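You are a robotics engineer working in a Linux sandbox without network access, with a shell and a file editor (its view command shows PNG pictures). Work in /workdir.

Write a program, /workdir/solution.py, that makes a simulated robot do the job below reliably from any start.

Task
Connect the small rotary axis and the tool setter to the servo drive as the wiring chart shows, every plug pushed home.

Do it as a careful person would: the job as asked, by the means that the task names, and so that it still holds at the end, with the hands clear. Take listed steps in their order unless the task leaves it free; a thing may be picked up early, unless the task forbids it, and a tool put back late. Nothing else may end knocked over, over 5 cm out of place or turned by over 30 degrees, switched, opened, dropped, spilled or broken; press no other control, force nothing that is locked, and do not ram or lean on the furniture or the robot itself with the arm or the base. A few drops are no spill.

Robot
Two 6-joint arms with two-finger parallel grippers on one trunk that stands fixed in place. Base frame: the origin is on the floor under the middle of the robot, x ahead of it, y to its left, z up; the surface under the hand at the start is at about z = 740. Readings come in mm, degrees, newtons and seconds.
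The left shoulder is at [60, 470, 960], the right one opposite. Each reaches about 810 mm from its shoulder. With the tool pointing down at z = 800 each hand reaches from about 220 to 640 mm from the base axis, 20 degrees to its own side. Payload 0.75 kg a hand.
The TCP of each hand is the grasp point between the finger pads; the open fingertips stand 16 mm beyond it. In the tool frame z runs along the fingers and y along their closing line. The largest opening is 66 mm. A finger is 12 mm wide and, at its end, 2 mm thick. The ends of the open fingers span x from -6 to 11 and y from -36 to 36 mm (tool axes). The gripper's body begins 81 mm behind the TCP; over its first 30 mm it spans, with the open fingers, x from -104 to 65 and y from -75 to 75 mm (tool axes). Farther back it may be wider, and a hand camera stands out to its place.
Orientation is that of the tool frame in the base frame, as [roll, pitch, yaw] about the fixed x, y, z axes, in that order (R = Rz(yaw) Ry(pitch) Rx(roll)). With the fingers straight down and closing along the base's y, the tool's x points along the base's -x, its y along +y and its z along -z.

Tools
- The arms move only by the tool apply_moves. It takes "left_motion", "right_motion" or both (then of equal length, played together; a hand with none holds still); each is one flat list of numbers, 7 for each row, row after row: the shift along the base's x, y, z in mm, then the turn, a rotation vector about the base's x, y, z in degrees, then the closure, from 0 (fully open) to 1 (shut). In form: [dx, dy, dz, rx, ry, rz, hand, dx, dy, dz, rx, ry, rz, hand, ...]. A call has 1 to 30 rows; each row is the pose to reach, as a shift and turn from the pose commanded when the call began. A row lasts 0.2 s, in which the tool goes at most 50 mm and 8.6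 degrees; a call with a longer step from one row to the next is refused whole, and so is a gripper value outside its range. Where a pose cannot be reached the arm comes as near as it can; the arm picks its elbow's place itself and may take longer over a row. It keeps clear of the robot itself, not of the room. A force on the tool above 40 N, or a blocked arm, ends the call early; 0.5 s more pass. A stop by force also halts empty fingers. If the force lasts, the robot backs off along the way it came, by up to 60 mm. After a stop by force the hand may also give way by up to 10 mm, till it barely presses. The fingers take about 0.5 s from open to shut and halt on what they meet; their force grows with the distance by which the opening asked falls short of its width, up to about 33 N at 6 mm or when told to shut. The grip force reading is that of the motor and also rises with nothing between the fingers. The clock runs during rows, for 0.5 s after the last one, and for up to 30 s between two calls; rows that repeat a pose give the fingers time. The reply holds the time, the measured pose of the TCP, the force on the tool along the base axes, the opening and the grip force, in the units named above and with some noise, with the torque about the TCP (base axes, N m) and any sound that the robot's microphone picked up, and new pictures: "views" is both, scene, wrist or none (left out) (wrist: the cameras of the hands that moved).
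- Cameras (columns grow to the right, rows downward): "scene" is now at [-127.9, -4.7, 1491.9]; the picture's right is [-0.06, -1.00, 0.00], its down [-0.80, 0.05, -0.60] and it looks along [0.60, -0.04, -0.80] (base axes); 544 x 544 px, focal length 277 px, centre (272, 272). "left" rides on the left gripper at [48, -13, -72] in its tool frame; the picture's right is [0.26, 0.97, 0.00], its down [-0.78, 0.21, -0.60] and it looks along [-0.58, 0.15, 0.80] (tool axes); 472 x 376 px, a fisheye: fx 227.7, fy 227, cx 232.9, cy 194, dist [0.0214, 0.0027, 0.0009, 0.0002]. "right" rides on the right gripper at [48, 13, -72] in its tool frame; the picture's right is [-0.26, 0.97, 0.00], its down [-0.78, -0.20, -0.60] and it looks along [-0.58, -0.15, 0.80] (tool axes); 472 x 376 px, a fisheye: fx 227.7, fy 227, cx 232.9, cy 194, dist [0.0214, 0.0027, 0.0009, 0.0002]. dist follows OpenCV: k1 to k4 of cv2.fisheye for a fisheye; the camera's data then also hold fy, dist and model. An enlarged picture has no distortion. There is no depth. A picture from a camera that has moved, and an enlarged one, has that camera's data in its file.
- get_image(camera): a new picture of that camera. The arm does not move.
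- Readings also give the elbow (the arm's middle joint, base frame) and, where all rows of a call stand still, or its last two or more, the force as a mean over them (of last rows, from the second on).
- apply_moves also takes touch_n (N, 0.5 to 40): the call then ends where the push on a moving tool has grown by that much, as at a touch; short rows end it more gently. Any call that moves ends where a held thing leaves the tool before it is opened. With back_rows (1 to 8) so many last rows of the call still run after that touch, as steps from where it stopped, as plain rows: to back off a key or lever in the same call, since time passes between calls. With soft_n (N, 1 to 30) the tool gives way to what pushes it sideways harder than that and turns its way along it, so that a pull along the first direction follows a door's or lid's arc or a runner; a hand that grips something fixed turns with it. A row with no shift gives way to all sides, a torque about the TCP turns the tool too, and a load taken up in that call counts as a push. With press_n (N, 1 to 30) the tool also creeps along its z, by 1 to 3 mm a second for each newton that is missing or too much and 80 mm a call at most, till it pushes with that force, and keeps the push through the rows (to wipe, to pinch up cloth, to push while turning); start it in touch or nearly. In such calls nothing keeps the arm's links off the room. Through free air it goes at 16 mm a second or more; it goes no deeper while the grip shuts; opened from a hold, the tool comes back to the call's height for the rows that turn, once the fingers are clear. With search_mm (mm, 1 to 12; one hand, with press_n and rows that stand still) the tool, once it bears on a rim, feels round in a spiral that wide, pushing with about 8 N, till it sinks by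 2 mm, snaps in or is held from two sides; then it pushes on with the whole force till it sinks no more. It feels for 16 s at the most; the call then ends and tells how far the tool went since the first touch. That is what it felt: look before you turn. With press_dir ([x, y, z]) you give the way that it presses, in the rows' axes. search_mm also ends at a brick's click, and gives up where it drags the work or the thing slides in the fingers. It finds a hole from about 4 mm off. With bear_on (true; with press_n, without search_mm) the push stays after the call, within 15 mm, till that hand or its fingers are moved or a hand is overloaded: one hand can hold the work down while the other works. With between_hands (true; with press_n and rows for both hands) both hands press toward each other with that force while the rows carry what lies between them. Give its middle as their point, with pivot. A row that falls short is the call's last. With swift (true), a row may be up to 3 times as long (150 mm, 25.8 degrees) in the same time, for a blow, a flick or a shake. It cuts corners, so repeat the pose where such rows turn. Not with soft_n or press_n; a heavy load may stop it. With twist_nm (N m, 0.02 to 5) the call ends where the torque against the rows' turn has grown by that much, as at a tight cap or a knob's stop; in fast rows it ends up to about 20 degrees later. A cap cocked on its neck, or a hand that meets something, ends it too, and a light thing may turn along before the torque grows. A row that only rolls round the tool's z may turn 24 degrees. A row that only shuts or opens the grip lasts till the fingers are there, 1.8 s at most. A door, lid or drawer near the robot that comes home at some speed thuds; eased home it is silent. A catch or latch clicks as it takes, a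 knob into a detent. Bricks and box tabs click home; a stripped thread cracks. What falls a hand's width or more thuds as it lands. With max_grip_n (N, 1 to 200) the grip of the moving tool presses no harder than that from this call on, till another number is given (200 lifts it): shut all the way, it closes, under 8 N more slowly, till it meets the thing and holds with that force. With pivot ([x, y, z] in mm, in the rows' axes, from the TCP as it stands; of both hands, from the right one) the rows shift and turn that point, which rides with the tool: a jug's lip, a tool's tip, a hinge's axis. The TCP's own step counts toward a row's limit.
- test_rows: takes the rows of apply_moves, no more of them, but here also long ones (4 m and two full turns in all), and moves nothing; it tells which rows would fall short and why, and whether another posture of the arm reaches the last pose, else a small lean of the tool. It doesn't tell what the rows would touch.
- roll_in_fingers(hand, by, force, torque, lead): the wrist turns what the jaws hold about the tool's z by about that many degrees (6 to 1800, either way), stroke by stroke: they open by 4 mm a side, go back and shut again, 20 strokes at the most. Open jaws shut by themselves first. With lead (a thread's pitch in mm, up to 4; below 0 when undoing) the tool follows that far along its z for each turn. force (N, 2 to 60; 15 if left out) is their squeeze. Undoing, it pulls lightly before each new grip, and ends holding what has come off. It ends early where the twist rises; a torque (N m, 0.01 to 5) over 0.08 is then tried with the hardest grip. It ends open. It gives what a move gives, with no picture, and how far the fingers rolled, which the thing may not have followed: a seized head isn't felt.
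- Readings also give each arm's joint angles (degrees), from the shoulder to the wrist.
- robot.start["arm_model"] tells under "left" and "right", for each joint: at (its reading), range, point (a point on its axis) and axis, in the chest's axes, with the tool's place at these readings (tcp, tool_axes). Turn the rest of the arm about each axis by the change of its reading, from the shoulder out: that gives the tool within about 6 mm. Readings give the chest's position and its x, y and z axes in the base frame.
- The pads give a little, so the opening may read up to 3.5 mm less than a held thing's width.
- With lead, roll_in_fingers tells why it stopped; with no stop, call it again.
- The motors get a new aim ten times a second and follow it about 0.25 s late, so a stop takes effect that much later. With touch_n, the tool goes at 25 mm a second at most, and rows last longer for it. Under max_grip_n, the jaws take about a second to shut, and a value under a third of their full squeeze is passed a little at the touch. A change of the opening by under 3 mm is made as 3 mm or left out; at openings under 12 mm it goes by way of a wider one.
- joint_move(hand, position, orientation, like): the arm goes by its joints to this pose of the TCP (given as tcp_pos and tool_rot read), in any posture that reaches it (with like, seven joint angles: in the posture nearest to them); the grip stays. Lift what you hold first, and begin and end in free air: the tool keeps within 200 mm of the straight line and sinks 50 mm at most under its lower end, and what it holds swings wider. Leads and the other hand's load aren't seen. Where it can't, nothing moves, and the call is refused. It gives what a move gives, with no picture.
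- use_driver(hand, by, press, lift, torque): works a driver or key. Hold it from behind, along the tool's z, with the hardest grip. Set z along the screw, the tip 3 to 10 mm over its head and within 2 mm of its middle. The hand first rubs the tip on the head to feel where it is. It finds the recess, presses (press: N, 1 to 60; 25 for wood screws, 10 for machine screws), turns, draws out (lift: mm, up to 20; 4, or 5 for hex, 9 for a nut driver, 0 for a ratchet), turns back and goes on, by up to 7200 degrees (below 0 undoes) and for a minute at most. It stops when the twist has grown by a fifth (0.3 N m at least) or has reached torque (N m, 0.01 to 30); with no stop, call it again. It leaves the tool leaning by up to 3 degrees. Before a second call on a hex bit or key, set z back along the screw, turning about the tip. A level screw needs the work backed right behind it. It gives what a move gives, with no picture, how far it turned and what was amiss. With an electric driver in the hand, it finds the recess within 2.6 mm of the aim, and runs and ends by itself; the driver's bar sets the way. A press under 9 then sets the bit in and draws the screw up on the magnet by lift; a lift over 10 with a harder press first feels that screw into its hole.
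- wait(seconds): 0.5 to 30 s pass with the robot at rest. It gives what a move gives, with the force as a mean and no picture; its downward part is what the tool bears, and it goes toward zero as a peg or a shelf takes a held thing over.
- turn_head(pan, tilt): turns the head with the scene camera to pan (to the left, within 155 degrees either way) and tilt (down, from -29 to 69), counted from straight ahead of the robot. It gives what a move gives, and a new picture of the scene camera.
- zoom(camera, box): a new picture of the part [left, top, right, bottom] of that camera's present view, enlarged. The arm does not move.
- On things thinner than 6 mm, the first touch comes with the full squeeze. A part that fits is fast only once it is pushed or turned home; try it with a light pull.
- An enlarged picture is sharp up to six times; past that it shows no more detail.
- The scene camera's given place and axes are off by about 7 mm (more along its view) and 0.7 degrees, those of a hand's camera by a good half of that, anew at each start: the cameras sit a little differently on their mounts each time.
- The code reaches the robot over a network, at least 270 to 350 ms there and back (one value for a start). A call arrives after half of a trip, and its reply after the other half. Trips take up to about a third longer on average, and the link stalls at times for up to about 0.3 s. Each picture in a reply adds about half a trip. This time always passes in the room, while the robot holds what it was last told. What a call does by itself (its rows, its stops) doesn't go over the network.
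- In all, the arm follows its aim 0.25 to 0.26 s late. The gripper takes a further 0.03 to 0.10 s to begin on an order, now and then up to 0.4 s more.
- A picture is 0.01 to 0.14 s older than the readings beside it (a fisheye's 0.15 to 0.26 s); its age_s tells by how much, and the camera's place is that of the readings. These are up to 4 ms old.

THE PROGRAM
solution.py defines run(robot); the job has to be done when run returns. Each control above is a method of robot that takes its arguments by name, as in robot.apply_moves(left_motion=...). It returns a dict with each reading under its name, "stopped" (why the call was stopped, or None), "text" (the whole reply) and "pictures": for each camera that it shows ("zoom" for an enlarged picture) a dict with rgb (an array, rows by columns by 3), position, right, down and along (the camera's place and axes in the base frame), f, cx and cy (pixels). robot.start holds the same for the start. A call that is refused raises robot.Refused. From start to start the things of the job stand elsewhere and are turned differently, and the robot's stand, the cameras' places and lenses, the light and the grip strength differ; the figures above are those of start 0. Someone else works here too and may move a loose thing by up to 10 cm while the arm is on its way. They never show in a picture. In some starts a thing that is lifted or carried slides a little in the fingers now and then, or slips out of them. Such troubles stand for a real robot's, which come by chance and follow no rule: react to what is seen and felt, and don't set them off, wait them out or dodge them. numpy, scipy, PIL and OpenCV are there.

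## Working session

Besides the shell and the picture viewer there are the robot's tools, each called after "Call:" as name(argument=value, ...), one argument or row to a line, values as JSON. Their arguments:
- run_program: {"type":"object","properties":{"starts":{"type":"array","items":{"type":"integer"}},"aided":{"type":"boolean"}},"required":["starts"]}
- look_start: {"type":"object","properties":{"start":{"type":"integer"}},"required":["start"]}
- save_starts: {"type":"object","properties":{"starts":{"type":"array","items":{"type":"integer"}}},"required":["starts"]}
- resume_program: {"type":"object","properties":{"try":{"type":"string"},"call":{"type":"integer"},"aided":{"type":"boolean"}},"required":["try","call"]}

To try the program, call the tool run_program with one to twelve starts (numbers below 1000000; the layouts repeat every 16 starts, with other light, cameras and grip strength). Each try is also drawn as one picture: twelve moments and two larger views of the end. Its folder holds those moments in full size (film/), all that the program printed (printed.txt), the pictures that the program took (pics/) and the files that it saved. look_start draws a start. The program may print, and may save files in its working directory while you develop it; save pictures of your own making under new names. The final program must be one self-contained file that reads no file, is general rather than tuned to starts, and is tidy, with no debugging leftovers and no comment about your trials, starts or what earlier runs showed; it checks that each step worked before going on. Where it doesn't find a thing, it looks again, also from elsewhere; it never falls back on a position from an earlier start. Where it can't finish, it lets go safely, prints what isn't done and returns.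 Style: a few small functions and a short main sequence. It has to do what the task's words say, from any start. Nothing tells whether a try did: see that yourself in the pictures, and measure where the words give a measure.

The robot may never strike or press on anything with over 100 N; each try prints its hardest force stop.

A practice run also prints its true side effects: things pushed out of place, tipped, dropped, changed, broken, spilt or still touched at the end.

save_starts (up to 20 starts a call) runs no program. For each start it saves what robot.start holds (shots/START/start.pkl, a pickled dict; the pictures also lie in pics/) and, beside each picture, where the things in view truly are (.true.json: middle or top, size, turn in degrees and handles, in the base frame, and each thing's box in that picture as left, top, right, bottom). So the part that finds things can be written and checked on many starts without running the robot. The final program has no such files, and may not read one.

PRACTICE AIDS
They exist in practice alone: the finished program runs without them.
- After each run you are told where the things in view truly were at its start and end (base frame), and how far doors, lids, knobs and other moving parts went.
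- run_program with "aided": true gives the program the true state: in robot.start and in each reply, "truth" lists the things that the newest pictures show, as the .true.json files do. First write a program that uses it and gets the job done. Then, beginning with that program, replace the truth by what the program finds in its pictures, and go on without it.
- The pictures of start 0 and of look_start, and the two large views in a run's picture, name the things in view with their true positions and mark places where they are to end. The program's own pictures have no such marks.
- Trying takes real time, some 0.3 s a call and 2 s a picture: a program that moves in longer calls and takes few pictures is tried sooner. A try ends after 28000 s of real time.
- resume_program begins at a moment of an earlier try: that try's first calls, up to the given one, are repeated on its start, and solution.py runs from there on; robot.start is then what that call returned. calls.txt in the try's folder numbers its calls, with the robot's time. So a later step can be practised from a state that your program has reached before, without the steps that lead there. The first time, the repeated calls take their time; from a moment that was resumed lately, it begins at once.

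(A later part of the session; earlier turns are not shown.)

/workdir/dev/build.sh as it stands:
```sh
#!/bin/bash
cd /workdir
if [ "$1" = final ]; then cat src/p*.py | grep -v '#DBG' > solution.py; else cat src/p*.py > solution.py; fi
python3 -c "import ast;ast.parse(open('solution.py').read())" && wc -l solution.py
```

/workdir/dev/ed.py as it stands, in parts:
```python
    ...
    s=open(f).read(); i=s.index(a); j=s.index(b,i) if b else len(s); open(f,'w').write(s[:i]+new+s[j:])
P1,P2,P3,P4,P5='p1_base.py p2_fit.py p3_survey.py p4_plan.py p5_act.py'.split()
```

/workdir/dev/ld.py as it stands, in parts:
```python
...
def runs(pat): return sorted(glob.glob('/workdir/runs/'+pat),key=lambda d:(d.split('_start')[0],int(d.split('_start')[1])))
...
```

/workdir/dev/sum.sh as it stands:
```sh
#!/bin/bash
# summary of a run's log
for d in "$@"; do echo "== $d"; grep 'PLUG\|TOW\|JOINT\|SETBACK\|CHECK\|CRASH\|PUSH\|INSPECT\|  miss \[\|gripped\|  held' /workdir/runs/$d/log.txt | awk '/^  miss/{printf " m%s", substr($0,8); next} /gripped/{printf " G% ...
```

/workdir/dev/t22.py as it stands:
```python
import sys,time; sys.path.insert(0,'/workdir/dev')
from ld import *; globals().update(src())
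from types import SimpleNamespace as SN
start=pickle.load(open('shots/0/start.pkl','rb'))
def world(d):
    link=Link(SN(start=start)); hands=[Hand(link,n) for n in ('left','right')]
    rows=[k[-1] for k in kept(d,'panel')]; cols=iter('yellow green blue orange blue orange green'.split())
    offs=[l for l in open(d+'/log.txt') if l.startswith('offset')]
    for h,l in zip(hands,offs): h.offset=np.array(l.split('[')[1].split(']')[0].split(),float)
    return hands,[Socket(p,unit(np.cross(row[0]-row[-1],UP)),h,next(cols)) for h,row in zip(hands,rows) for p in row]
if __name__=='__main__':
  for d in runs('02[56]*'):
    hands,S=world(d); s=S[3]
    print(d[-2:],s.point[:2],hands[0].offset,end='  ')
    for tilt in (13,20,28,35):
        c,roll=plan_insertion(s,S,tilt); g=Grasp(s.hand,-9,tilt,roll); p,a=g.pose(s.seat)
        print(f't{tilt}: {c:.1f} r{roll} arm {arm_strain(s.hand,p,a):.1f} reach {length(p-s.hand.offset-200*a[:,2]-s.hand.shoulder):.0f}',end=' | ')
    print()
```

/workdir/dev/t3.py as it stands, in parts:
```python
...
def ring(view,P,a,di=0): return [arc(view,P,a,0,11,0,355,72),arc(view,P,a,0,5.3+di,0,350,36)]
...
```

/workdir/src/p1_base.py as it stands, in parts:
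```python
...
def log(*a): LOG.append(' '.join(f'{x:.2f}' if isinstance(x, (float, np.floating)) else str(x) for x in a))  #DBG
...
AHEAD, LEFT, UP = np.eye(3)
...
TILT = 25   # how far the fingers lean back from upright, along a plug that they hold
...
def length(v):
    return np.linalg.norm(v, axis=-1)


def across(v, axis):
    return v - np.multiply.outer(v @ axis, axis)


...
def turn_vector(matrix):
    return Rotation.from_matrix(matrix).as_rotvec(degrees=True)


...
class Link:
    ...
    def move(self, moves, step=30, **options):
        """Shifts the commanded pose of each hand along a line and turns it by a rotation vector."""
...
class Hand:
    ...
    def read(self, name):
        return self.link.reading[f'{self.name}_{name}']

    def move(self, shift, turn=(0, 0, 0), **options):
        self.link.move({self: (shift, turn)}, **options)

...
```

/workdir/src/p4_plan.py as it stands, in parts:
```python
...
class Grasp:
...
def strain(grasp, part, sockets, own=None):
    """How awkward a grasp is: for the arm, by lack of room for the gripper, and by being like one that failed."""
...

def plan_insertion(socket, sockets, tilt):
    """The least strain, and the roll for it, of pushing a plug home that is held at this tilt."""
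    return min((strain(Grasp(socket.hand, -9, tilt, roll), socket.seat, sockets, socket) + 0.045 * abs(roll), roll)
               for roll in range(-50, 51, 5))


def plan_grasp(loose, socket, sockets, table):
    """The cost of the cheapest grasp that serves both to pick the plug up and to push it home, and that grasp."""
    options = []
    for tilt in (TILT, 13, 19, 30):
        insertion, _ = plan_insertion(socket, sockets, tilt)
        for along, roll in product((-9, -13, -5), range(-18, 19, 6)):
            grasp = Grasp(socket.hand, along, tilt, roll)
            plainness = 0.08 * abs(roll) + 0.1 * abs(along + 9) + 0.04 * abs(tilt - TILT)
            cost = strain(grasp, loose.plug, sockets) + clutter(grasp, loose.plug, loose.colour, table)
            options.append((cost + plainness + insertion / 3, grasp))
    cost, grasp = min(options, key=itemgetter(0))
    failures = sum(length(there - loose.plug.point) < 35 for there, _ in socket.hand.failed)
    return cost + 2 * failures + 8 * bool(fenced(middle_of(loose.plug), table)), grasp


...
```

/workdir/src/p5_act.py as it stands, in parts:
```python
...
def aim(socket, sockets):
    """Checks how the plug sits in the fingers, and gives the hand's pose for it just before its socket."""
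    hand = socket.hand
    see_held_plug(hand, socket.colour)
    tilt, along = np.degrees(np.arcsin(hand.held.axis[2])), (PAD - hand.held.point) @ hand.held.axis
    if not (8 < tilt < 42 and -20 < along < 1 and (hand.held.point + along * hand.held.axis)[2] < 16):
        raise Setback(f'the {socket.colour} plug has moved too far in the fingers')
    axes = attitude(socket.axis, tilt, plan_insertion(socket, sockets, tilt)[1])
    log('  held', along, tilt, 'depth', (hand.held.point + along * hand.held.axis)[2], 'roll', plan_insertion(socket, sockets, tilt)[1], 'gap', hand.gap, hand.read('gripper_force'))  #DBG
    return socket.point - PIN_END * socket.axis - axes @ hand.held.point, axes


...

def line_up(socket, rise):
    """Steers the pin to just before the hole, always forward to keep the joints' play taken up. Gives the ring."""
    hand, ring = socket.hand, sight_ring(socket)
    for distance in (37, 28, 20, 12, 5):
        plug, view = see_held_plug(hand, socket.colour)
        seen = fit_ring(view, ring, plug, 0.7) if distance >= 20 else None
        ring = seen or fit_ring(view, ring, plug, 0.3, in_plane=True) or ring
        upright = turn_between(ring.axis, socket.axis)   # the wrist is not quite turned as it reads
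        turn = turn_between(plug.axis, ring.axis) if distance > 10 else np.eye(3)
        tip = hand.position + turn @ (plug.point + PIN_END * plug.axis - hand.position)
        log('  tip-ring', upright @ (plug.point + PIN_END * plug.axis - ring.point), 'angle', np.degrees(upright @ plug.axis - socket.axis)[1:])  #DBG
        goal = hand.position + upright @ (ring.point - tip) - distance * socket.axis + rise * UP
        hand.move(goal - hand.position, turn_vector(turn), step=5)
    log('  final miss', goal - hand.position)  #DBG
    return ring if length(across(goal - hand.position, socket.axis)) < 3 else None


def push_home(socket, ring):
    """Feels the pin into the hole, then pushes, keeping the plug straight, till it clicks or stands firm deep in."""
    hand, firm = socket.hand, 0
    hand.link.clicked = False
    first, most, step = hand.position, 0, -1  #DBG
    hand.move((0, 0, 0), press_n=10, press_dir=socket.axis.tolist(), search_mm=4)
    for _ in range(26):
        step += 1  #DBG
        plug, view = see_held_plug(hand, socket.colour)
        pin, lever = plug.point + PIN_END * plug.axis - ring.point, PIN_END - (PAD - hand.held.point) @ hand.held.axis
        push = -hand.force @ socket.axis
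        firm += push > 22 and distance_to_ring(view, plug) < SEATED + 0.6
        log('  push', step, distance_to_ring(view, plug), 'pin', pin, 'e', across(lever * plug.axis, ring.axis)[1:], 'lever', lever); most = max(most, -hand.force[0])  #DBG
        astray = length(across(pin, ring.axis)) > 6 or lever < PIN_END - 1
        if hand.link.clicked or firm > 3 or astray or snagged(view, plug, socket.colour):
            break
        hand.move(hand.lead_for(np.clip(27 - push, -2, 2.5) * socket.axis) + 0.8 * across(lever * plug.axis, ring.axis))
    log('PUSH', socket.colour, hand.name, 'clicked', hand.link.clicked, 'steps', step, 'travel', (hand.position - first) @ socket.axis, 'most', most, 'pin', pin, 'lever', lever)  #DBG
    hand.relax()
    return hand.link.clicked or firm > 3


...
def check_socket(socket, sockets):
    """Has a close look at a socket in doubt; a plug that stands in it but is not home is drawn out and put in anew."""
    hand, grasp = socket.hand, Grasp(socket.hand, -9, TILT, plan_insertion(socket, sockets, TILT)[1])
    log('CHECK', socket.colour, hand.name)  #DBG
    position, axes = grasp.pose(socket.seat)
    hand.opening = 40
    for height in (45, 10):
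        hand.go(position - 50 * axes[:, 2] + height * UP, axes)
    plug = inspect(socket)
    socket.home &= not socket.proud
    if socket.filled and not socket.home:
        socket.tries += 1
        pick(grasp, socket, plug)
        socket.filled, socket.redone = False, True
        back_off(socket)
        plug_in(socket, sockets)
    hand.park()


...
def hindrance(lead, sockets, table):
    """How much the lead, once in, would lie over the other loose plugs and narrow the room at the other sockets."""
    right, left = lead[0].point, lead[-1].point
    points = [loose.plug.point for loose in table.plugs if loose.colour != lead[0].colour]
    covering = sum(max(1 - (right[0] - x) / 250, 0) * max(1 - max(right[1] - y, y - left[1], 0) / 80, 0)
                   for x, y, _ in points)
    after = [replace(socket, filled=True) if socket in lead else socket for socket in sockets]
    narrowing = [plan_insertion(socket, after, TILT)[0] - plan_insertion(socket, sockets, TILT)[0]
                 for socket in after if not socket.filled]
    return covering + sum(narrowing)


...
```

View /workdir/dev/a.png

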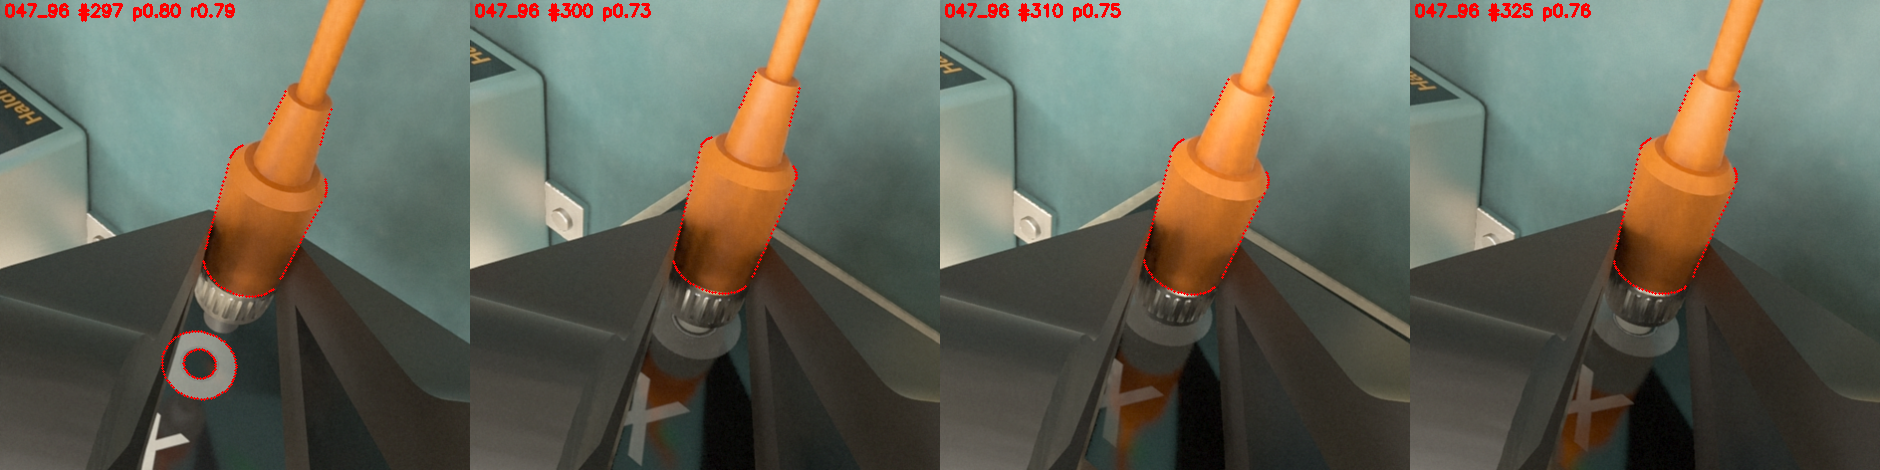

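```bash
cd /workdir; python3 - <<'E'
import sys; sys.path.insert(0,'dev'); from ed import *
P1,P3,P4,P5=[f'/workdir/src/{n}.py' for n in ('p1_base','p3_survey','p4_plan','p5_act')]
sub(P4,'''def plan_insertion(socket, sockets, tilt):
    """The least strain, and the roll for it, of pushing a plug home that is held at this tilt."""
    return min((strain(Grasp(socket.hand, -9, tilt, roll), socket.seat, sockets, socket) + 0.045 * abs(roll), roll)
''','''def plan_insertion(socket, sockets, along=-9, tilt=TILT):
    """The least strain, and the roll for it, of pushing a plug home that is held at this place and tilt."""
    return min((strain(Grasp(socket.hand, along, tilt, roll), socket.seat, sockets, socket) + 0.045 * abs(roll), roll)
''')
sub(P4,'''    for tilt in (TILT, 13, 19, 30):
        insertion, _ = plan_insertion(socket, sockets, tilt)
        for along, roll in product((-9, -13, -5), range(-18, 19, 6)):
''','''    for tilt, along in product((TILT, 13, 19, 30), (-9, -13, -5)):
        insertion, _ = plan_insertion(socket, sockets, along, tilt)
        for roll in range(-18, 19, 6):
''')
s=open(P5).read()
s=s.replace('plan_insertion(socket, sockets, tilt)','plan_insertion(socket, sockets, along, tilt)').replace('plan_insertion(socket, sockets, TILT)','plan_insertion(socket, sockets)').replace('plan_insertion(socket, after, TILT)','plan_insertion(socket, after)')
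open(P5,'w').write(s)
sub(P5,'''def line_up(socket, rise):
    """Steers the pin to just before the hole, always forward to keep the joints' play taken up. Gives the ring."""
''','''def advance(hand, shift, turn, axis):
    """A step toward a socket. One that goes far aside reverses joints, so a run-up takes up their play again."""
    if length(across(shift, axis)) + 2 * length(turn) > 0.7 * shift @ axis:
        run_up = 30 * axis - 6 * UP
        hand.move(shift - run_up, turn, step=10)
        log('  run-up', shift)  #DBG
        shift, turn = run_up, np.zeros(3)
    hand.move(shift, turn, step=5)


def line_up(socket, rise):
    """Steers the pin to just before the hole, and gives the ring."""
''')
sub(P5,'''        hand.move(goal - hand.position, turn_vector(turn), step=5)
''','''        advance(hand, goal - hand.position, turn_vector(turn), socket.axis)
''')
sub(P5,'''0.8 * across(lever * plug.axis, ring.axis))
''','''0.8 * across(lever * plug.axis, ring.axis))
        if hand.link.reading['stopped']:
            break
''')
E
grep -n 'plan_insertion' src/*.py | cut -c1-200; python3 - <<'E'
import sys; sys.path.insert(0,'/workdir/dev')
from t22 import *
for r in ('047_start96','047_start121','047_start159'):
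    d=runs(r)[0]; hands,S=world(d)
    for s in S[:3]: s.filled=True
    s=S[3]; print(r,s.point)
    for tilt in (13,19,25,30):
        print(' ',tilt,[(a,round(float(plan_insertion(s,S,a,tilt)[0]),1),plan_insertion(s,S,a,tilt)[1]) for a in (-2,-5,-9,-13)])
E
```

```text
src/p4_plan.py:83:def plan_insertion(socket, sockets, along=-9, tilt=TILT):
src/p4_plan.py:93:        insertion, _ = plan_insertion(socket, sockets, along, tilt)
src/p5_act.py:144:    axes = attitude(socket.axis, tilt, plan_insertion(socket, sockets, along, tilt)[1])
src/p5_act.py:145:    log('  held', along, tilt, 'depth', (hand.held.point + along * hand.held.axis)[2], 'roll', plan_insertion(socket, sockets, along, tilt)[1], 'gap', hand.gap, hand.read('gripper_fo
src/p5_act.py:266:    hand, grasp = socket.hand, Grasp(socket.hand, -9, TILT, plan_insertion(socket, sockets)[1])
src/p5_act.py:336:    narrowing = [plan_insertion(socket, after)[0] - plan_insertion(socket, sockets)[0]
047_start96 [501.7 -71.  786. ]
  13 [(-2, 21.2, -40), (-5, 17.8, -40), (-9, 13.3, -40), (-13, 10.6, -35)]
  19 [(-2, 11.6, -35), (-5, 9.3, -35), (-9, 8.1, -30), (-13, 7.3, -30)]
  25 [(-2, 7.4, -30), (-5, 7.0, -30), (-9, 6.3, -35), (-13, 4.7, -30)]
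  30 [(-2, 6.0, -25), (-5, 5.3, -30), (-9, 4.2, -30), (-13, 3.0, -30)]
047_start121 [498.1  22.5 786. ]
  13 [(-2, 7.2, -5), (-5, 4.5, -10), (-9, 1.2, -5), (-13, 1.2, -5)]
  19 [(-2, 1.9, -5), (-5, 1.0, -5), (-9, 1.0, 0), (-13, 0.9, 0)]
  25 [(-2, 0.8, 0), (-5, 0.8, 0), (-9, 0.7, 0), (-13, 0.7, 0)]
  30 [(-2, 0.6, 0), (-5, 0.6, 0), (-9, 0.6, 0), (-13, 0.5, 0)]
047_start159 [558.7  84.3 786. ]
  13 [(-2, 7.7, -15), (-5, 4.7, -10), (-9, 1.6, -10), (-13, 1.4, -10)]
  19 [(-2, 2.0, -5), (-5, 1.2, -5), (-9, 1.1, -5), (-13, 1.1, -5)]
  25 [(-2, 0.9, 0), (-5, 0.9, 0), (-9, 0.8, 0), (-13, 0.8, 0)]
  30 [(-2, 0.7, 0), (-5, 0.7, 0), (-9, 0.6, 0), (-13, 0.6, 0)]
```

```bash
cd /workdir; dev/build.sh; grep -v '#DBG' solution.py | awk 'length>120'
```

```text
1365 solution.py
```

Call:
run_program(
  starts=[96,121,85,176,192,82],
  aided=true,
)

```text
start 96: the program ran to its end; ended at 851 s after 540 calls; force stops 0; side effects: none; picture: runs/048_start96/film.png
truly, at the start (base frame, mm): orange lead middle [417.0, -2.0, 744.0]; orange plug middle [360.0, 233.0, 748.0], turned 15.0 degrees; orange plug middle [477.0, -235.0, 748.0], turned 8.0 degrees; green lead middle [337.0, -83.0, 743.0]; green plug middle [323.0, 159.0, 748.0], turned 3.0 degrees; green plug middle [352.0, -325.0, 748.0], turned 3.0 degrees; blue lead middle [453.0, -103.0, 743.0]; blue plug middle [460.0, 137.0, 748.0], turned 3.0 degrees; blue plug middle [447.0, -343.0, 748.0], turned 2.0 degrees; yellow lead middle [455.0, 131.0, 744.0]; yellow plug middle [471.0, -29.0, 751.0], turned 66.0 degrees; wiring chart middle [715.0, -112.0, 873.0], turned -90.0 degrees; stepped top jaw middle [343.0, 445.0, 760.0], turned 3.0 degrees
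truly, at the end (base frame, mm): orange lead middle [374.0, -145.0, 758.0]; orange plug middle [486.0, -70.0, 787.0], turned -92.0 degrees; orange plug middle [486.0, -260.0, 788.0], turned -91.0 degrees; green lead middle [401.0, -142.0, 766.0]; green plug middle [487.0, 38.0, 788.0], turned -93.0 degrees; green plug middle [486.0, -314.0, 787.0], turned 107.0 degrees; blue lead middle [404.0, -118.0, 758.0]; blue plug middle [486.0, -16.0, 787.0], turned -90.0 degrees; blue plug middle [486.0, -206.0, 788.0], turned 89.0 degrees; yellow lead middle [429.0, 164.0, 755.0]; yellow plug middle [487.0, 92.0, 789.0], turned -71.0 degrees; stepped top jaw middle [343.0, 445.0, 760.0], turned 3.0 degrees; master jaw middle [335.0, 530.0, 759.0], turned -6.0 degrees; stepped top jaw middle [428.0, 445.0, 760.0], turned -4.0 degrees; master jaw middle [420.0, 530.0, 759.0], turned 7.0 degrees; stepped top jaw middle [513.0, 445.0, 760.0], turned 9.0 degrees
All seven plugs are home.

start 121: the program ran to its end; ended at 881 s after 529 calls; force stops 0; side effects: none; picture: runs/048_start121/film.png
truly, at the start (base frame, mm): orange lead middle [261.0, 28.0, 743.0]; orange plug middle [272.0, 270.0, 748.0], turned -3.0 degrees; orange plug middle [250.0, -214.0, 748.0], turned -3.0 degrees; green lead middle [404.0, 100.0, 744.0]; green plug middle [359.0, 333.0, 748.0], turned 18.0 degrees; green plug middle [456.0, -130.0, 748.0], turned 12.0 degrees; blue lead middle [414.0, -4.0, 743.0]; blue plug middle [407.0, 232.0, 748.0], turned 8.0 degrees; blue plug middle [399.0, -242.0, 748.0], turned 0.0 degrees; yellow lead middle [467.0, 194.0, 744.0]; yellow plug middle [448.0, 23.0, 748.0], turned -6.0 degrees; wiring chart middle [730.0, 70.0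, 873.0], turned -92.0 degrees
truly, at the end (base frame, mm): orange lead middle [366.0, -78.0, 760.0]; orange plug middle [487.0, 29.0, 788.0], turned -93.0 degrees; orange plug middle [487.0, -161.0, 789.0], turned -29.0 degrees; green lead middle [410.0, -39.0, 755.0]; green plug middle [487.0, 137.0, 788.0], turned 86.0 degrees; green plug middle [487.0, -214.0, 787.0], turned 91.0 degrees; blue lead middle [382.0, -38.0, 758.0]; blue plug middle [487.0, 83.0, 788.0], turned -90.0 degrees; blue plug middle [487.0, -106.0, 788.0], turned 88.0 degrees; yellow lead middle [436.0, 231.0, 757.0]; yellow plug middle [487.0, 191.0, 787.0], turned 96.0 degrees; stepped top jaw middle [343.0, 545.0, 760.0], turned 3.0 degrees; master jaw middle [335.0, 630.0, 759.0], turned -6.0 degrees; stepped top jaw middle [428.0, 545.0, 760.0], turned -4.0 degrees; rest pad middle [377.0, -627.0, 761.0], turned -90.0 degrees; locating pin middle [423.0, -627.0, 769.0], turned -90.0 degrees
the left hand did not get a grip
a plug was not carried freely: stopped in row 6 (left hand): the held thing left the tool; the commanded pose is now the measured one
another lead lies over the blue plug
All seven plugs are home.

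start 85: the program ran to its end; ended at 636 s after 392 calls; force stops 0; side effects: none; picture: runs/048_start85/film.png
truly, at the start (base frame, mm): orange lead middle [293.0, 72.0, 743.0]; orange plug middle [298.0, 314.0, 748.0], turned -1.0 degrees; orange plug middle [289.0, -171.0, 748.0], turned -1.0 degrees; green lead middle [382.0, -26.0, 743.0]; green plug middle [327.0, 210.0, 748.0], turned 13.0 degrees; green plug middle [436.0, -263.0, 748.0], turned 13.0 degrees; blue lead middle [480.0, -102.0, 743.0]; blue plug middle [488.0, 140.0, 748.0], turned -2.0 degrees; blue plug middle [472.0, -345.0, 748.0], turned -2.0 degrees; yellow lead middle [446.0, 180.0, 744.0]; yellow plug middle [435.0, 17.0, 748.0], turned -4.0 degrees
truly, at the end (base frame, mm): orange lead middle [367.0, -130.0, 758.0]; orange plug middle [487.0, -21.0, 787.0], turned -83.0 degrees; orange plug middle [487.0, -210.0, 788.0], turned 89.0 degrees; green lead middle [403.0, -87.0, 761.0]; green plug middle [487.0, 87.0, 789.0], turned -98.0 degrees; green plug middle [487.0, -264.0, 789.0], turned 85.0 degrees; blue lead middle [387.0, -56.0, 758.0]; blue plug middle [486.0, 34.0, 788.0], turned -94.0 degrees; blue plug middle [487.0, -156.0, 789.0], turned 88.0 degrees; yellow lead middle [436.0, 222.0, 753.0]; yellow plug middle [487.0, 141.0, 788.0], turned 91.0 degrees; stepped top jaw middle [343.0, 495.0, 760.0], turned 3.0 degrees; master jaw middle [335.0, 580.0, 759.0], turned -6.0 degrees; stepped top jaw middle [428.0, 495.0, 760.0], turned -4.0 degrees; master jaw middle [420.0, 580.0, 759.0], turned 7.0 degrees; rest pad middle [377.0, -677.0, 761.0], turned -90.0 degrees
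All seven plugs are home.

start 176: the program ran to its end; ended at 826 s after 519 calls; force stops 0; side effects: none; picture: runs/048_start176/film.png
truly, at the start (base frame, mm): orange lead middle [417.0, -2.0, 744.0]; orange plug middle [360.0, 233.0, 748.0], turned 15.0 degrees; orange plug middle [477.0, -235.0, 748.0], turned 8.0 degrees; green lead middle [337.0, -83.0, 743.0]; green plug middle [323.0, 159.0, 748.0], turned 3.0 degrees; green plug middle [352.0, -325.0, 748.0], turned 3.0 degrees; blue lead middle [453.0, -103.0, 743.0]; blue plug middle [460.0, 137.0, 748.0], turned 3.0 degrees; blue plug middle [447.0, -343.0, 748.0], turned 2.0 degrees; yellow lead middle [455.0, 131.0, 744.0]; yellow plug middle [471.0, -29.0, 751.0], turned 66.0 degrees
truly, at the end (base frame, mm): orange lead middle [379.0, -141.0, 763.0]; orange plug middle [487.0, -70.0, 787.0], turned -93.0 degrees; orange plug middle [487.0, -260.0, 788.0], turned -89.0 degrees; green lead middle [399.0, -142.0, 767.0]; green plug middle [487.0, 36.0, 788.0], turned -89.0 degrees; green plug middle [487.0, -314.0, 789.0], turned 87.0 degrees; blue lead middle [399.0, -106.0, 763.0]; blue plug middle [487.0, -16.0, 788.0], turned -93.0 degrees; blue plug middle [487.0, -206.0, 788.0], turned 88.0 degrees; yellow lead middle [437.0, 174.0, 754.0]; yellow plug middle [487.0, 91.0, 788.0], turned 88.0 degrees; stepped top jaw middle [343.0, 445.0, 760.0], turned 3.0 degrees; master jaw middle [335.0, 530.0, 759.0], turned -6.0 degrees; stepped top jaw middle [428.0, 445.0, 760.0], turned -4.0 degrees; master jaw middle [420.0, 530.0, 759.0], turned 7.0 degrees; rest pad middle [377.0, -727.0, 761.0], turned -90.0 degrees
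the blue plug has moved too far in the fingers
All seven plugs are home.

start 192: the program ran to its end; ended at 865 s after 590 calls; force stops 0; side effects: none; picture: runs/048_start192/film.png
truly, at the start (base frame, mm): orange lead middle [417.0, -2.0, 744.0]; orange plug middle [360.0, 233.0, 748.0], turned 15.0 degrees; orange plug middle [477.0, -235.0, 748.0], turned 8.0 degrees; green lead middle [337.0, -83.0, 743.0]; green plug middle [323.0, 159.0, 748.0], turned 3.0 degrees; green plug middle [352.0, -325.0, 748.0], turned 3.0 degrees; blue lead middle [453.0, -103.0, 743.0]; blue plug middle [460.0, 137.0, 748.0], turned 3.0 degrees; blue plug middle [447.0, -343.0, 748.0], turned 2.0 degrees; yellow lead middle [455.0, 131.0, 744.0]; yellow plug middle [471.0, -29.0, 751.0], turned 66.0 degrees; wiring chart middle [715.0, -112.0, 873.0], turned -90.0 degrees
truly, at the end (base frame, mm): orange lead middle [367.0, -163.0, 759.0]; orange plug middle [487.0, -70.0, 787.0], turned -91.0 degrees; orange plug middle [487.0, -260.0, 788.0], turned 88.0 degrees; green lead middle [406.0, -141.0, 764.0]; green plug middle [486.0, 38.0, 789.0], turned -96.0 degrees; green plug middle [487.0, -314.0, 789.0], turned 83.0 degrees; blue lead middle [389.0, -109.0, 756.0]; blue plug middle [487.0, -16.0, 788.0], turned -93.0 degrees; blue plug middle [487.0, -206.0, 788.0], turned 89.0 degrees; yellow lead middle [436.0, 178.0, 757.0]; yellow plug middle [487.0, 91.0, 789.0], turned 82.0 degrees; stepped top jaw middle [343.0, 445.0, 760.0], turned 3.0 degrees; master jaw middle [335.0, 530.0, 759.0], turned -6.0 degrees; stepped top jaw middle [428.0, 445.0, 760.0], turned -4.0 degrees; master jaw middle [420.0, 530.0, 759.0], turned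 7.0 degrees; stepped top jaw middle [513.0, 445.0, 760.0], turned 9.0 degrees
the right hand did not get a grip
All seven plugs are home.

start 82: the program ran to its end; ended at 682 s after 404 calls; force stops 0; side effects: none; picture: runs/048_start82/film.png
truly, at the start (base frame, mm): orange lead middle [326.0, 118.0, 743.0]; orange plug middle [276.0, 355.0, 748.0], turned 12.0 degrees; orange plug middle [377.0, -119.0, 748.0], turned 12.0 degrees; green lead middle [261.0, -33.0, 743.0]; green plug middle [272.0, 210.0, 748.0], turned -3.0 degrees; green plug middle [250.0, -275.0, 748.0], turned -3.0 degrees; blue lead middle [418.0, -48.0, 743.0]; blue plug middle [416.0, 194.0, 748.0], turned 1.0 degrees; blue plug middle [421.0, -291.0, 748.0], turned 1.0 degrees; yellow lead middle [395.0, 246.0, 744.0]; yellow plug middle [400.0, 91.0, 748.0], turned -1.0 degrees; wiring chart middle [672.0, 58.0, 873.0], turned -90.0 degrees
truly, at the end (base frame, mm): orange lead middle [319.0, -57.0, 756.0]; orange plug middle [437.0, 30.0, 788.0], turned -94.0 degrees; orange plug middle [437.0, -161.0, 787.0], turned 96.0 degrees; green lead middle [351.0, -40.0, 766.0]; green plug middle [437.0, 137.0, 788.0], turned -90.0 degrees; green plug middle [437.0, -214.0, 789.0], turned 84.0 degrees; blue lead middle [391.0, -37.0, 756.0]; blue plug middle [437.0, 83.0, 788.0], turned -92.0 degrees; blue plug middle [437.0, -106.0, 788.0], turned 95.0 degrees; yellow lead middle [387.0, 276.0, 754.0]; yellow plug middle [437.0, 191.0, 789.0], turned 87.0 degrees; stepped top jaw middle [293.0, 545.0, 760.0], turned 3.0 degrees; rest pad middle [327.0, -627.0, 761.0], turned -90.0 degrees; stepped top jaw middle [378.0, 545.0, 760.0], turned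 -4.0 degrees; locating pin middle [373.0, -627.0, 769.0], turned -90.0 degrees; heel post middle [327.0, -669.0, 771.0], turned -90.0 degrees
All seven plugs are home.
```

```bash
cd /workdir; python3 dev/t101.py 048 | cut -c1-200; python3 - <<'E'
import sys; sys.argv=['x','048']; sys.path.insert(0,'dev')
from t101 import *
np.set_printoptions(linewidth=200)
for r in rows:
    if abs(r[4][1:,1:]).max()>3.5: print(r[0],r[1],r[2],r[3],'z',r[4][:,2],'y',r[4][:,1],'fm',r[6])
E
grep -c 'run-up' runs/048*/log.txt; grep -c 'PULLS\|CHECK' runs/048*/log.txt; grep 'sockets' runs/048_start96/log.txt | tail -2; dev/sum.sh 048_start96 048_start192
```

```text
47 {'ok': 42, 'no': 5, 'skip': 0} astray 3
zmax 0 2 33 0.88
zmax 2 4 10 0.9
zmax 4 6 4 1.0
zmax 6 9 0 
zmax 9 12 0 
zmax 12 40 0 
048_start121 l no 6 z [-3.   1.5  1.8  1.6  1.2] y [-12.9  -2.1   0.   -0.7   1. ] cmd0 [-23.4  13.8  12.8] fm [-0.2  0.6  0.2]
048_start176 l no 0 z [ 5.9 -0.2  1.   0.4  0. ] y [-1.2  0.2  0.7  0.9 -0.3] cmd0 [-24.1   3.5  -0.4] fm [ 0. -0. -1.]
048_start192 r no 25 z [-1.6  0.3  1.2  2.1  0.2] y [ 2.4  2.3 -0.3 -0.   0.5] cmd0 [14.8 -0.4  3. ] fm [-0.1  0.1 -0.1]
048_start192 l no 0 z [6.4 1.6 1.6 0.1 1. ] y [-9.6 -0.1  0.9 -0.2  1. ] cmd0 [-27.5  12.4  -0.6] fm [-0.5  1.9  0.7]
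048_start96 l no 0 z [ 9.1  1.3  0.8  1.5 -0.6] y [-5.8 -1.5  0.3 -1.7  1.1] cmd0 [-36.1   8.6  -3.8] fm [-0.2  0.4 -0.9]
048_start121 l ok 0 z [-1.4  2.9  4.3  3.1  2.9] y [-16.4  -2.1  -1.    0.9  -0.1] fm [0.1 0.1 0.2]
048_start192 l ok 15 z [5.9 4.4 0.9 0.6 0.2] y [-1.7  0.1  1.8 -0.8 -0.4] fm [0.  0.  0.1]
048_start192 l ok 14 z [3.2 3.  4.1 2.6 3.2] y [-8.6 -1.2  0.6 -0.6  0.1] fm [-0.2  0.8 -0.6]
048_start96 l ok 7 z [9.2 3.  3.3 2.4 4.7] y [-8.  -1.6 -0.  -1.5 -0.7] fm [0.1 0.5 0.5]
runs/048_start121/log.txt:6
runs/048_start176/log.txt:7
runs/048_start192/log.txt:9
runs/048_start82/log.txt:7
runs/048_start85/log.txt:4
runs/048_start96/log.txt:9
runs/048_start121/log.txt:0
runs/048_start176/log.txt:0
runs/048_start192/log.txt:0
runs/048_start82/log.txt:0
runs/048_start85/log.txt:0
runs/048_start96/log.txt:0
  sockets [ 83.1 -16.8  87.9  84.   89.3  85.9 -17.6] [-0.9 -0.   1.7  0.9  0.   0.  -0. ]
  sockets [83.5 85.5 88.2 84.1 89.6 86.  89.7] [-0.9 -0.9  0.9  0.9  0.   0.   0.9]
== 048_start96

TOW yellow [469.5 -35.5 748.3] left at [439.3 88.1 742. ] -60.52 tilt 30 roll 6 by [-100 32 0] 0.00
PLUG yellow [440.8 33.8 748.3] left along -9 tilt 25 roll 0 m[ 4.8 -3. 0.6] m[ 4.7 -4.3 0.7] m[ 4.1 -3. 0.7] G[ 4.2 -0.1 10.5] h(-5,24,11 r0) h(-6,24,11 r0)
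 PUSH yellow left False st13 home=True 11.25
TOW orange [ 445.5 -245.8 748.3] right at [ 419.4 -107.5 742. ] 116.30 tilt 0 roll 0 by [-50 32 0] 0.00
TOW orange [ 452.9 -197.4 748.3] right at [ 420. -133.7 742. ] 123.57 tilt 0 roll 0 by [-75 0 0] 0.00
TOW blue [455.3 135.5 748.3] left at [454.2 50.1 742. ] -98.53 tilt 15 roll 18 by [-125 -96 0] -25.00
PLUG orange [ 403.9 -178.1 748.3] right along -9 tilt 25 roll 0 m[ 0.1 -0.4 0.6] G[ 3.7 -2. 9.4]
PLUG orange [327.2 267.9 748.3] left along -9 tilt 25 roll 0 m[2.2 0.8 0.4] G[ 4. 1.1 10. ] h(-9,25,9 r0) h(-6,25,8 r-40) h(-9,25,9 r0)
 PUSH orange right True st0 home=True 12.25 h(-6,25,10 r-40)
 PUSH orange left False st0 h(-6,25,10 r-40)
 PUSH orange left True st7 home=True 11.50
PLUG blue [ 434.2 -371.9 748.3] right along -9 tilt 13 roll 12 m[-0.3 -1.1 0.9] G[ 4. -3.1 11.5]
PLUG blue [394.3 18.5 748.3] left along -9 tilt 19 roll -12 m[ 2.4 1.4 -0.1] G[ 4.4 0.6 11.8] h(-12,12,11 r0) h(-7,19,10 r-20) h(-11,12,12 r0)
 PUSH blue right True st0 home=True 11.75 h(-7,18,12 r-20)
 PUSH blue left True st0 home=True 12.50
PLUG green [ 350.1 -324.2 748.3] right along -9 tilt 25 roll 0 m[-0. -1.8 0.7] G[ 3.6 -2.7 9. ]
PLUG green [316.6 167.4 748.3] left along -9 tilt 25 roll 0 m[2.9 2.4 0.5] G[4. 1.1 9.9] [- h(-9,25,8 r0) h(-6,25,9 r-5) h(-9,25,9 r0)
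 PUSH green right True st0 home=True 12.00 h(-5,25,10 r-5)
 PUSH green left True st15 home=True 11.00

== 048_start192

PLUG yellow [475.1 -37.1 748.3] left along -13 tilt 19 roll 18 m[-1.5 -1.3 -2.1] G[ 4.2 1.9 11. ] h(-15,19,11 r0) h(-15,19,11 r0)
 PUSH yellow left True st0 home=True 12.00
TOW orange [ 477.9 -241.9 748.3] right at [ 476. -197.8 742. ] 101.55 tilt 0 roll -24 by [-75 32 0] 0.00
TOW orange [ 408. -212.8 748.3] right at [ 398.7 -169.9 742. ] -74.16 tilt 0 roll 0 by [-50 32 0] 0.00
TOW blue [466.7 140.3 748.3] right at [ 453.1 -106.7 742. ] 65.89 tilt 15 roll -12 by [-150 -64 0] -25.00
SETBACK the right hand did not get a grip
TOW blue [468.4 141.1 748.3] right at [ 446.7 -117.2 742. ] 59.71 tilt 30 roll -6 by [-25 -64 0] 25.00
PLUG orange [ 363. -180. 748.3] right along -9 tilt 25 roll 0 m[ 0.5 -1.1 0.5] G[3.9 0.7 9.7] [-
PLUG orange [358.4 238.1 748.3] left along -9 tilt 25 roll 0 m[-1.1 2.6 0.6] G[3.4 0.7 8.8] [- h(-8,25,9 r0) h(-10,24,8 r-35) h(-6,25,10 r0)
 PUSH orange right True st0 home=True 10.50 h(-11,24,9 r-35)
 PUSH orange left True st9 home=True 11.50
PLUG blue [ 460.2 -405.5 748.3] right along -9 tilt 19 roll 18 m[ 1.9 -0.5 -1.3] G[ 4.6 1.1 12.1]
PLUG blue [466.9 82.6 748.3] left along -9 tilt 25 roll -18 m[ 0.9 4.2 -1.6] G[ 5. 0.9 11.9] h(-8,20,12 r0) h(-9,25,12 r-20) h(-7,19,13 r0)
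 PUSH blue right True st5 home=True 12.00 h(-10,25,12 r-20)
 PUSH blue left False st15 home=True 12.00
PLUG green [ 351.3 -331.3 748.3] right along -9 tilt 25 roll 0 m[ 0.8 -1.9 0.4] G[3.6 0.9 9.1] [-
PLUG green [336.7 161.8 748.3] left along -9 tilt 25 roll 0 m[0.3 2.5 0.3] G[3.5 1.2 8.9] [- h(-8,25,9 r0) h(-8,25,8 r0) h(-7,25,9 r0)
 PUSH green right False st25 h(-2,20,8 r0)
 PUSH green right True st0 home=True 11.25 h(-9,25,9 r0)
 PUSH green left False st0 h(-9,26,9 r0)
 PUSH green left False st14 home=True 12.25
```

```bash
cd /workdir; for d in 176 192 96 121; do echo == $d; grep -v 'fit_plug' runs/048_start$d/log.txt | grep -B9 'PUSH.*clicked False steps [06] ' | cut -c1-260; done
```

```text
== 176
  fit_ring #75 [503.9  -8.7 784. ] [-5.   4.3] share 0.72
  tip-ring [-21.    0.9   0.4] angle [-0.3 -0.6]
    l t: 379.8 by [ 8.9 -0.9  0.2] [-0.1 -0.6  0.3] p [468.8  -2.4 790.1] F [-2.3  3.8  1.8] gap 16.00 30.60
  fit_ring #76 [504.   -8.1 783.8] [-5.   4.3] share 0.57
  tip-ring [-11.5  -0.3   0. ] angle [0.1 0.2]
    l t: 382.1 by [6.5 0.4 0.8] [0. 0. 0.] p [475.3  -2.  791.9] F [-3.8  4.4  0.1] gap 16.00 31.10
  final miss [ 0. -0. -1.]
    l t: 399.9 by [0. 0. 0.] [0. 0. 0.] p [491.1  -0.8 789.4] F [-10.5  -2.2  -4.8] gap 15.60 30.90 the left tool went since the first touch: [7.7, 0.3, -0.8]
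  push 0 15.75 pin [ 8.1  2.6 -1.1] e [-0.5  0.3] lever 20.46
PUSH blue left clicked False steps 0 travel 15.79 most 10.50 pin [ 8.1  2.6 -1.1] lever 20.46
== 192
  fit_ring #201 [505.1  33.4 784.2] [-4.   1.3] share 0.66
  tip-ring [-19.5  -0.2   0.1] angle [-0.1 -0.5]
    l t: 779.1 by [7.4 0.1 0.4] [-0.  -0.5  0.1] p [458.9  37.  793.3] F [-3.8  4.   0. ] gap 15.40 27.90
  fit_ring #202 [505.2  33.7 783.6] [-4.   1.3] share 0.50
  tip-ring [-13.5   1.    1. ] angle [-0.1  0.2]
    l t: 781.3 by [ 8.5 -0.9 -0.2] [0. 0. 0.] p [467.9  34.2 792.4] F [-4.3  4.2  1.2] gap 15.40 27.90
  final miss [-0.5  1.9  0.7]
    l t: 788.7 by [0. 0. 0.] [0. 0. 0.] p [472.2  36.4 783.1] F [-12.6   3.9  -5.6] gap 15.40 27.30 the left tool went since the first touch: [0.4, 4.0, -7.7]
  push 0 12.75 pin [ -0.9   0.7 -10.9] e [-0.6 -1.4] lever 31.40
PUSH green left clicked False steps 0 travel 4.29 most 12.60 pin [ -0.9   0.7 -10.9] lever 31.40
== 96
  fit_ring #93 [489.8 -73.6 781.2] [-3.9  2.1] share 0.73
  tip-ring [-20.4  -1.7   1.5] angle [ 0.1 -0.3]
    l t: 470.5 by [ 8.4  1.7 -0.8] [-0.  -0.3 -0.1] p [448.3 -62.6 786.8] F [-3.5  3.7  1.6] gap 15.80 33.40
  fit_ring #94 [489.9 -73.  780.4] [-3.9  2.1] share 0.51
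  tip-ring [-12.2   1.1  -0.6] angle [ 0.1 -0. ]
    l t: 473.0 by [ 7.2 -1.2  1.4] [0. 0. 0.] p [455.7 -64.2 789.1] F [-3.   2.9  1.3] gap 15.80 33.00
  final miss [-0.2  0.4 -0.9]
    l t: 483.2 by [0. 0. 0.] [0. 0. 0.] p [461.4 -75.2 793.9] F [-11.    0.9   0.8] gap 15.80 32.80 the left tool went since the first touch: [0.5, -7.9, 7.9]
  push 0 11.00 pin [  0.  -11.7   5.4] e [-0.8 -0.7] lever 28.61
PUSH orange left clicked False steps 0 travel 5.62 most 11.00 pin [  0.  -11.7   5.4] lever 28.61
== 121
  push 2 15.00 pin [ 2.2 -4.9  3. ] e [-0.2 -0.6] lever 29.81
    l t: 352.8 by [2.  1.1 0.1] [0. 0. 0.] p [474.8 122.8 803.7] F [-7.1  2.5  1.6] gap 15.50 33.00
  push 3 14.75 pin [ 2.2 -4.7  3. ] e [-0.2 -0.7] lever 29.72
    l t: 355.1 by [2.  1.1 0. ] [0. 0. 0.] p [474.8 122.8 803.8] F [-8.6  3.5  0.6] gap 15.40 33.20
  push 4 14.50 pin [ 2.3 -5.1  3. ] e [-0.2 -0.7] lever 29.89
    l t: 357.4 by [ 2.   1.1 -0. ] [0. 0. 0.] p [474.9 122.8 803.9] F [-10.8   3.5  -0.3] gap 15.40 32.30
  push 5 14.50 pin [ 2.2 -5.   2.9] e [-0.2 -0.8] lever 29.78
    l t: 359.6 by [ 2.   1.  -0.1] [0. 0. 0.] p [475.  122.7 803.9] F [-13.8   4.    2.3] gap 15.40 33.10
  push 6 14.75 pin [ 2.4 -5.2  2.9] e [-0.3 -0.9] lever 29.92
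PUSH green left clicked False steps 6 travel 8.17 most 13.80 pin [ 2.4 -5.2  2.9] lever 29.92
```

```bash
cd /workdir; cp -r src dev/src_049; dev/build.sh final; grep -c 'DBG\|log(\|keep(\|pickle\|open(' solution.py; awk 'length>120' solution.py; python3 -m pyflakes solution.py 2>&1 | head; python3 - <<'E'
import ast,re
s=open('/workdir/solution.py').read(); t=ast.parse(s)
names=[n.name for n in ast.walk(t) if isinstance(n,(ast.FunctionDef,ast.ClassDef))]+[x.id for n in t.body if isinstance(n,ast.Assign) for x in ast.walk(n.targets[0]) if isinstance(x,ast.Name)]
print('unused:',[n for n in names if len(re.findall(r'\b'+n+r'\b',s))<2])
for f in ast.walk(t):
    if isinstance(f,ast.FunctionDef):
        st={x.id for x in ast.walk(f) if isinstance(x,ast.Name) and isinstance(x.ctx,ast.Store)}|{a.arg for a in f.args.args}; ld={x.id for x in ast.walk(f) if isinstance(x,ast.Name) and isinstance(x.ctx,ast.Load)}
        if st-ld-{'_','self'}: print(f.name,st-ld-{'_','self'})
print(re.findall(r'\n{4,}',s), max(f.end_lineno-f.lineno for f in ast.walk(t) if isinstance(f,ast.FunctionDef)))
E
diff dev/final_042.py solution.py; cp solution.py dev/final_049.py
```

```text
1311 solution.py
0
python3.13: No module named pyflakes
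unused: []
[] 24
223a224,225
>     proud: bool = False   # the scene camera shows its plug standing out
>     redone: bool = False   # its plug has been drawn out and put in anew
713c715,716
<         socket.home &= score > 0.6 and out < 3
---
>         socket.proud = score > 0.6 and out > 2.2 + socket.redone
>         socket.home &= score > 0.6 and not socket.proud
798,800c801,803
< def plan_insertion(socket, sockets, tilt):
<     """The least strain, and the roll for it, of pushing a plug home that is held at this tilt."""
<     return min((strain(Grasp(socket.hand, -9, tilt, roll), socket.seat, sockets, socket) + 0.045 * abs(roll), roll)
---
> def plan_insertion(socket, sockets, along=-9, tilt=TILT):
>     """The least strain, and the roll for it, of pushing a plug home that is held at this place and tilt."""
>     return min((strain(Grasp(socket.hand, along, tilt, roll), socket.seat, sockets, socket) + 0.045 * abs(roll), roll)
807,809c810,812
<     for tilt in (TILT, 13, 19, 30):
<         insertion, _ = plan_insertion(socket, sockets, tilt)
<         for along, roll in product((-9, -13, -5), range(-18, 19, 6)):
---
>     for tilt, along in product((TILT, 13, 19, 30), (-9, -13, -5)):
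>         insertion, _ = plan_insertion(socket, sockets, along, tilt)
>         for roll in range(-18, 19, 6):
815c818,825
<     return cost + 8 * bool(fenced(middle_of(loose.plug), table)), grasp
---
>     failures = sum(length(there - loose.plug.point) < 35 for there, _ in socket.hand.failed)
>     return cost + 2 * failures + 8 * bool(fenced(middle_of(loose.plug), table)), grasp
> 
> 
> def plugged_leads(loose, sockets, table):
>     """Points of the other leads that are in already: a tug on one of them would draw its plug out."""
>     colours = {socket.colour for socket in sockets if socket.filled} - {loose.colour}
>     return np.vstack([sockets[0].point, *(table.traces[colour] for colour in colours)])
823a834
>     hanging = plugged_leads(loose, sockets, table) - 10 * AHEAD   # what is off the table shows too far ahead
826a838
>         remoteness += min(0.1 * (length(hanging - stretch.point) < 25).sum(), 8)
843,844c855
<     plugged = {socket.colour for socket in sockets if socket.filled} - {loose.colour}
<     fixed = np.vstack([sockets[0].point, *(table.traces[colour] for colour in plugged)])
---
>     fixed = plugged_leads(loose, sockets, table)
912c923
<     sink = 12 * abs(hand.axes[2, 1]) * on_table(hand.position - 15 * UP)
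---
>     sink = min(20 * abs(hand.axes[2, 1]), 6) * on_table(hand.position - 15 * UP)
960a972,982
> def drag(hand, way, turn):
>     """Draws a pinched cable in short moves and yields once it pulls: it may be caught on a plug that is in."""
>     count = int(length(way) / 7) + 1
>     for _ in range(count):
>         hand.move(way / count, turn / count, step=7)
>         if length(hand.force[:2]) > 9:
>             hand.move(-2 * way / count)
>             return False
>     return True
> 
> 
975,976c997,998
<     hand.move(way * [0.15, 0.8, 0], step=5, touch_n=16)
<     hand.move(way * [0.7, 0.2, 0], turn, step=5, touch_n=16)
---
>     if drag(hand, way * [0.15, 0.8, 0], np.zeros(3)):
>         drag(hand, way * [0.7, 0.2, 0], turn)
988c1010
<     axes = attitude(socket.axis, tilt, plan_insertion(socket, sockets, tilt)[1])
---
>     axes = attitude(socket.axis, tilt, plan_insertion(socket, sockets, along, tilt)[1])
1022a1045,1053
> def advance(hand, shift, turn, axis):
>     """A step toward a socket. One that goes far aside reverses joints, so a run-up takes up their play again."""
>     if length(across(shift, axis)) + 2 * length(turn) > 0.7 * shift @ axis:
>         run_up = 30 * axis - 6 * UP
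>         hand.move(shift - run_up, turn, step=10)
>         shift, turn = run_up, np.zeros(3)
>     hand.move(shift, turn, step=5)
> 
> 
1024c1055
<     """Steers the pin to just before the hole, always forward to keep the joints' play taken up. Gives the ring."""
---
>     """Steers the pin to just before the hole, and gives the ring."""
1034c1065
<         hand.move(goal - hand.position, turn_vector(turn), step=5)
---
>         advance(hand, goal - hand.position, turn_vector(turn), socket.axis)
1051a1083,1084
>         if hand.link.reading['stopped']:
>             break
1090c1123
<     hand, grasp = socket.hand, Grasp(socket.hand, -9, TILT, plan_insertion(socket, sockets, TILT)[1])
---
>     hand, grasp = socket.hand, Grasp(socket.hand, -9, TILT, plan_insertion(socket, sockets)[1])
1095a1129
>     socket.home &= not socket.proud
1099c1133
<         socket.filled = False
---
>         socket.filled, socket.redone = False, True
1156c1190
<     narrowing = [plan_insertion(socket, after, TILT)[0] - plan_insertion(socket, sockets, TILT)[0]
---
>     narrowing = [plan_insertion(socket, after)[0] - plan_insertion(socket, sockets)[0]
```

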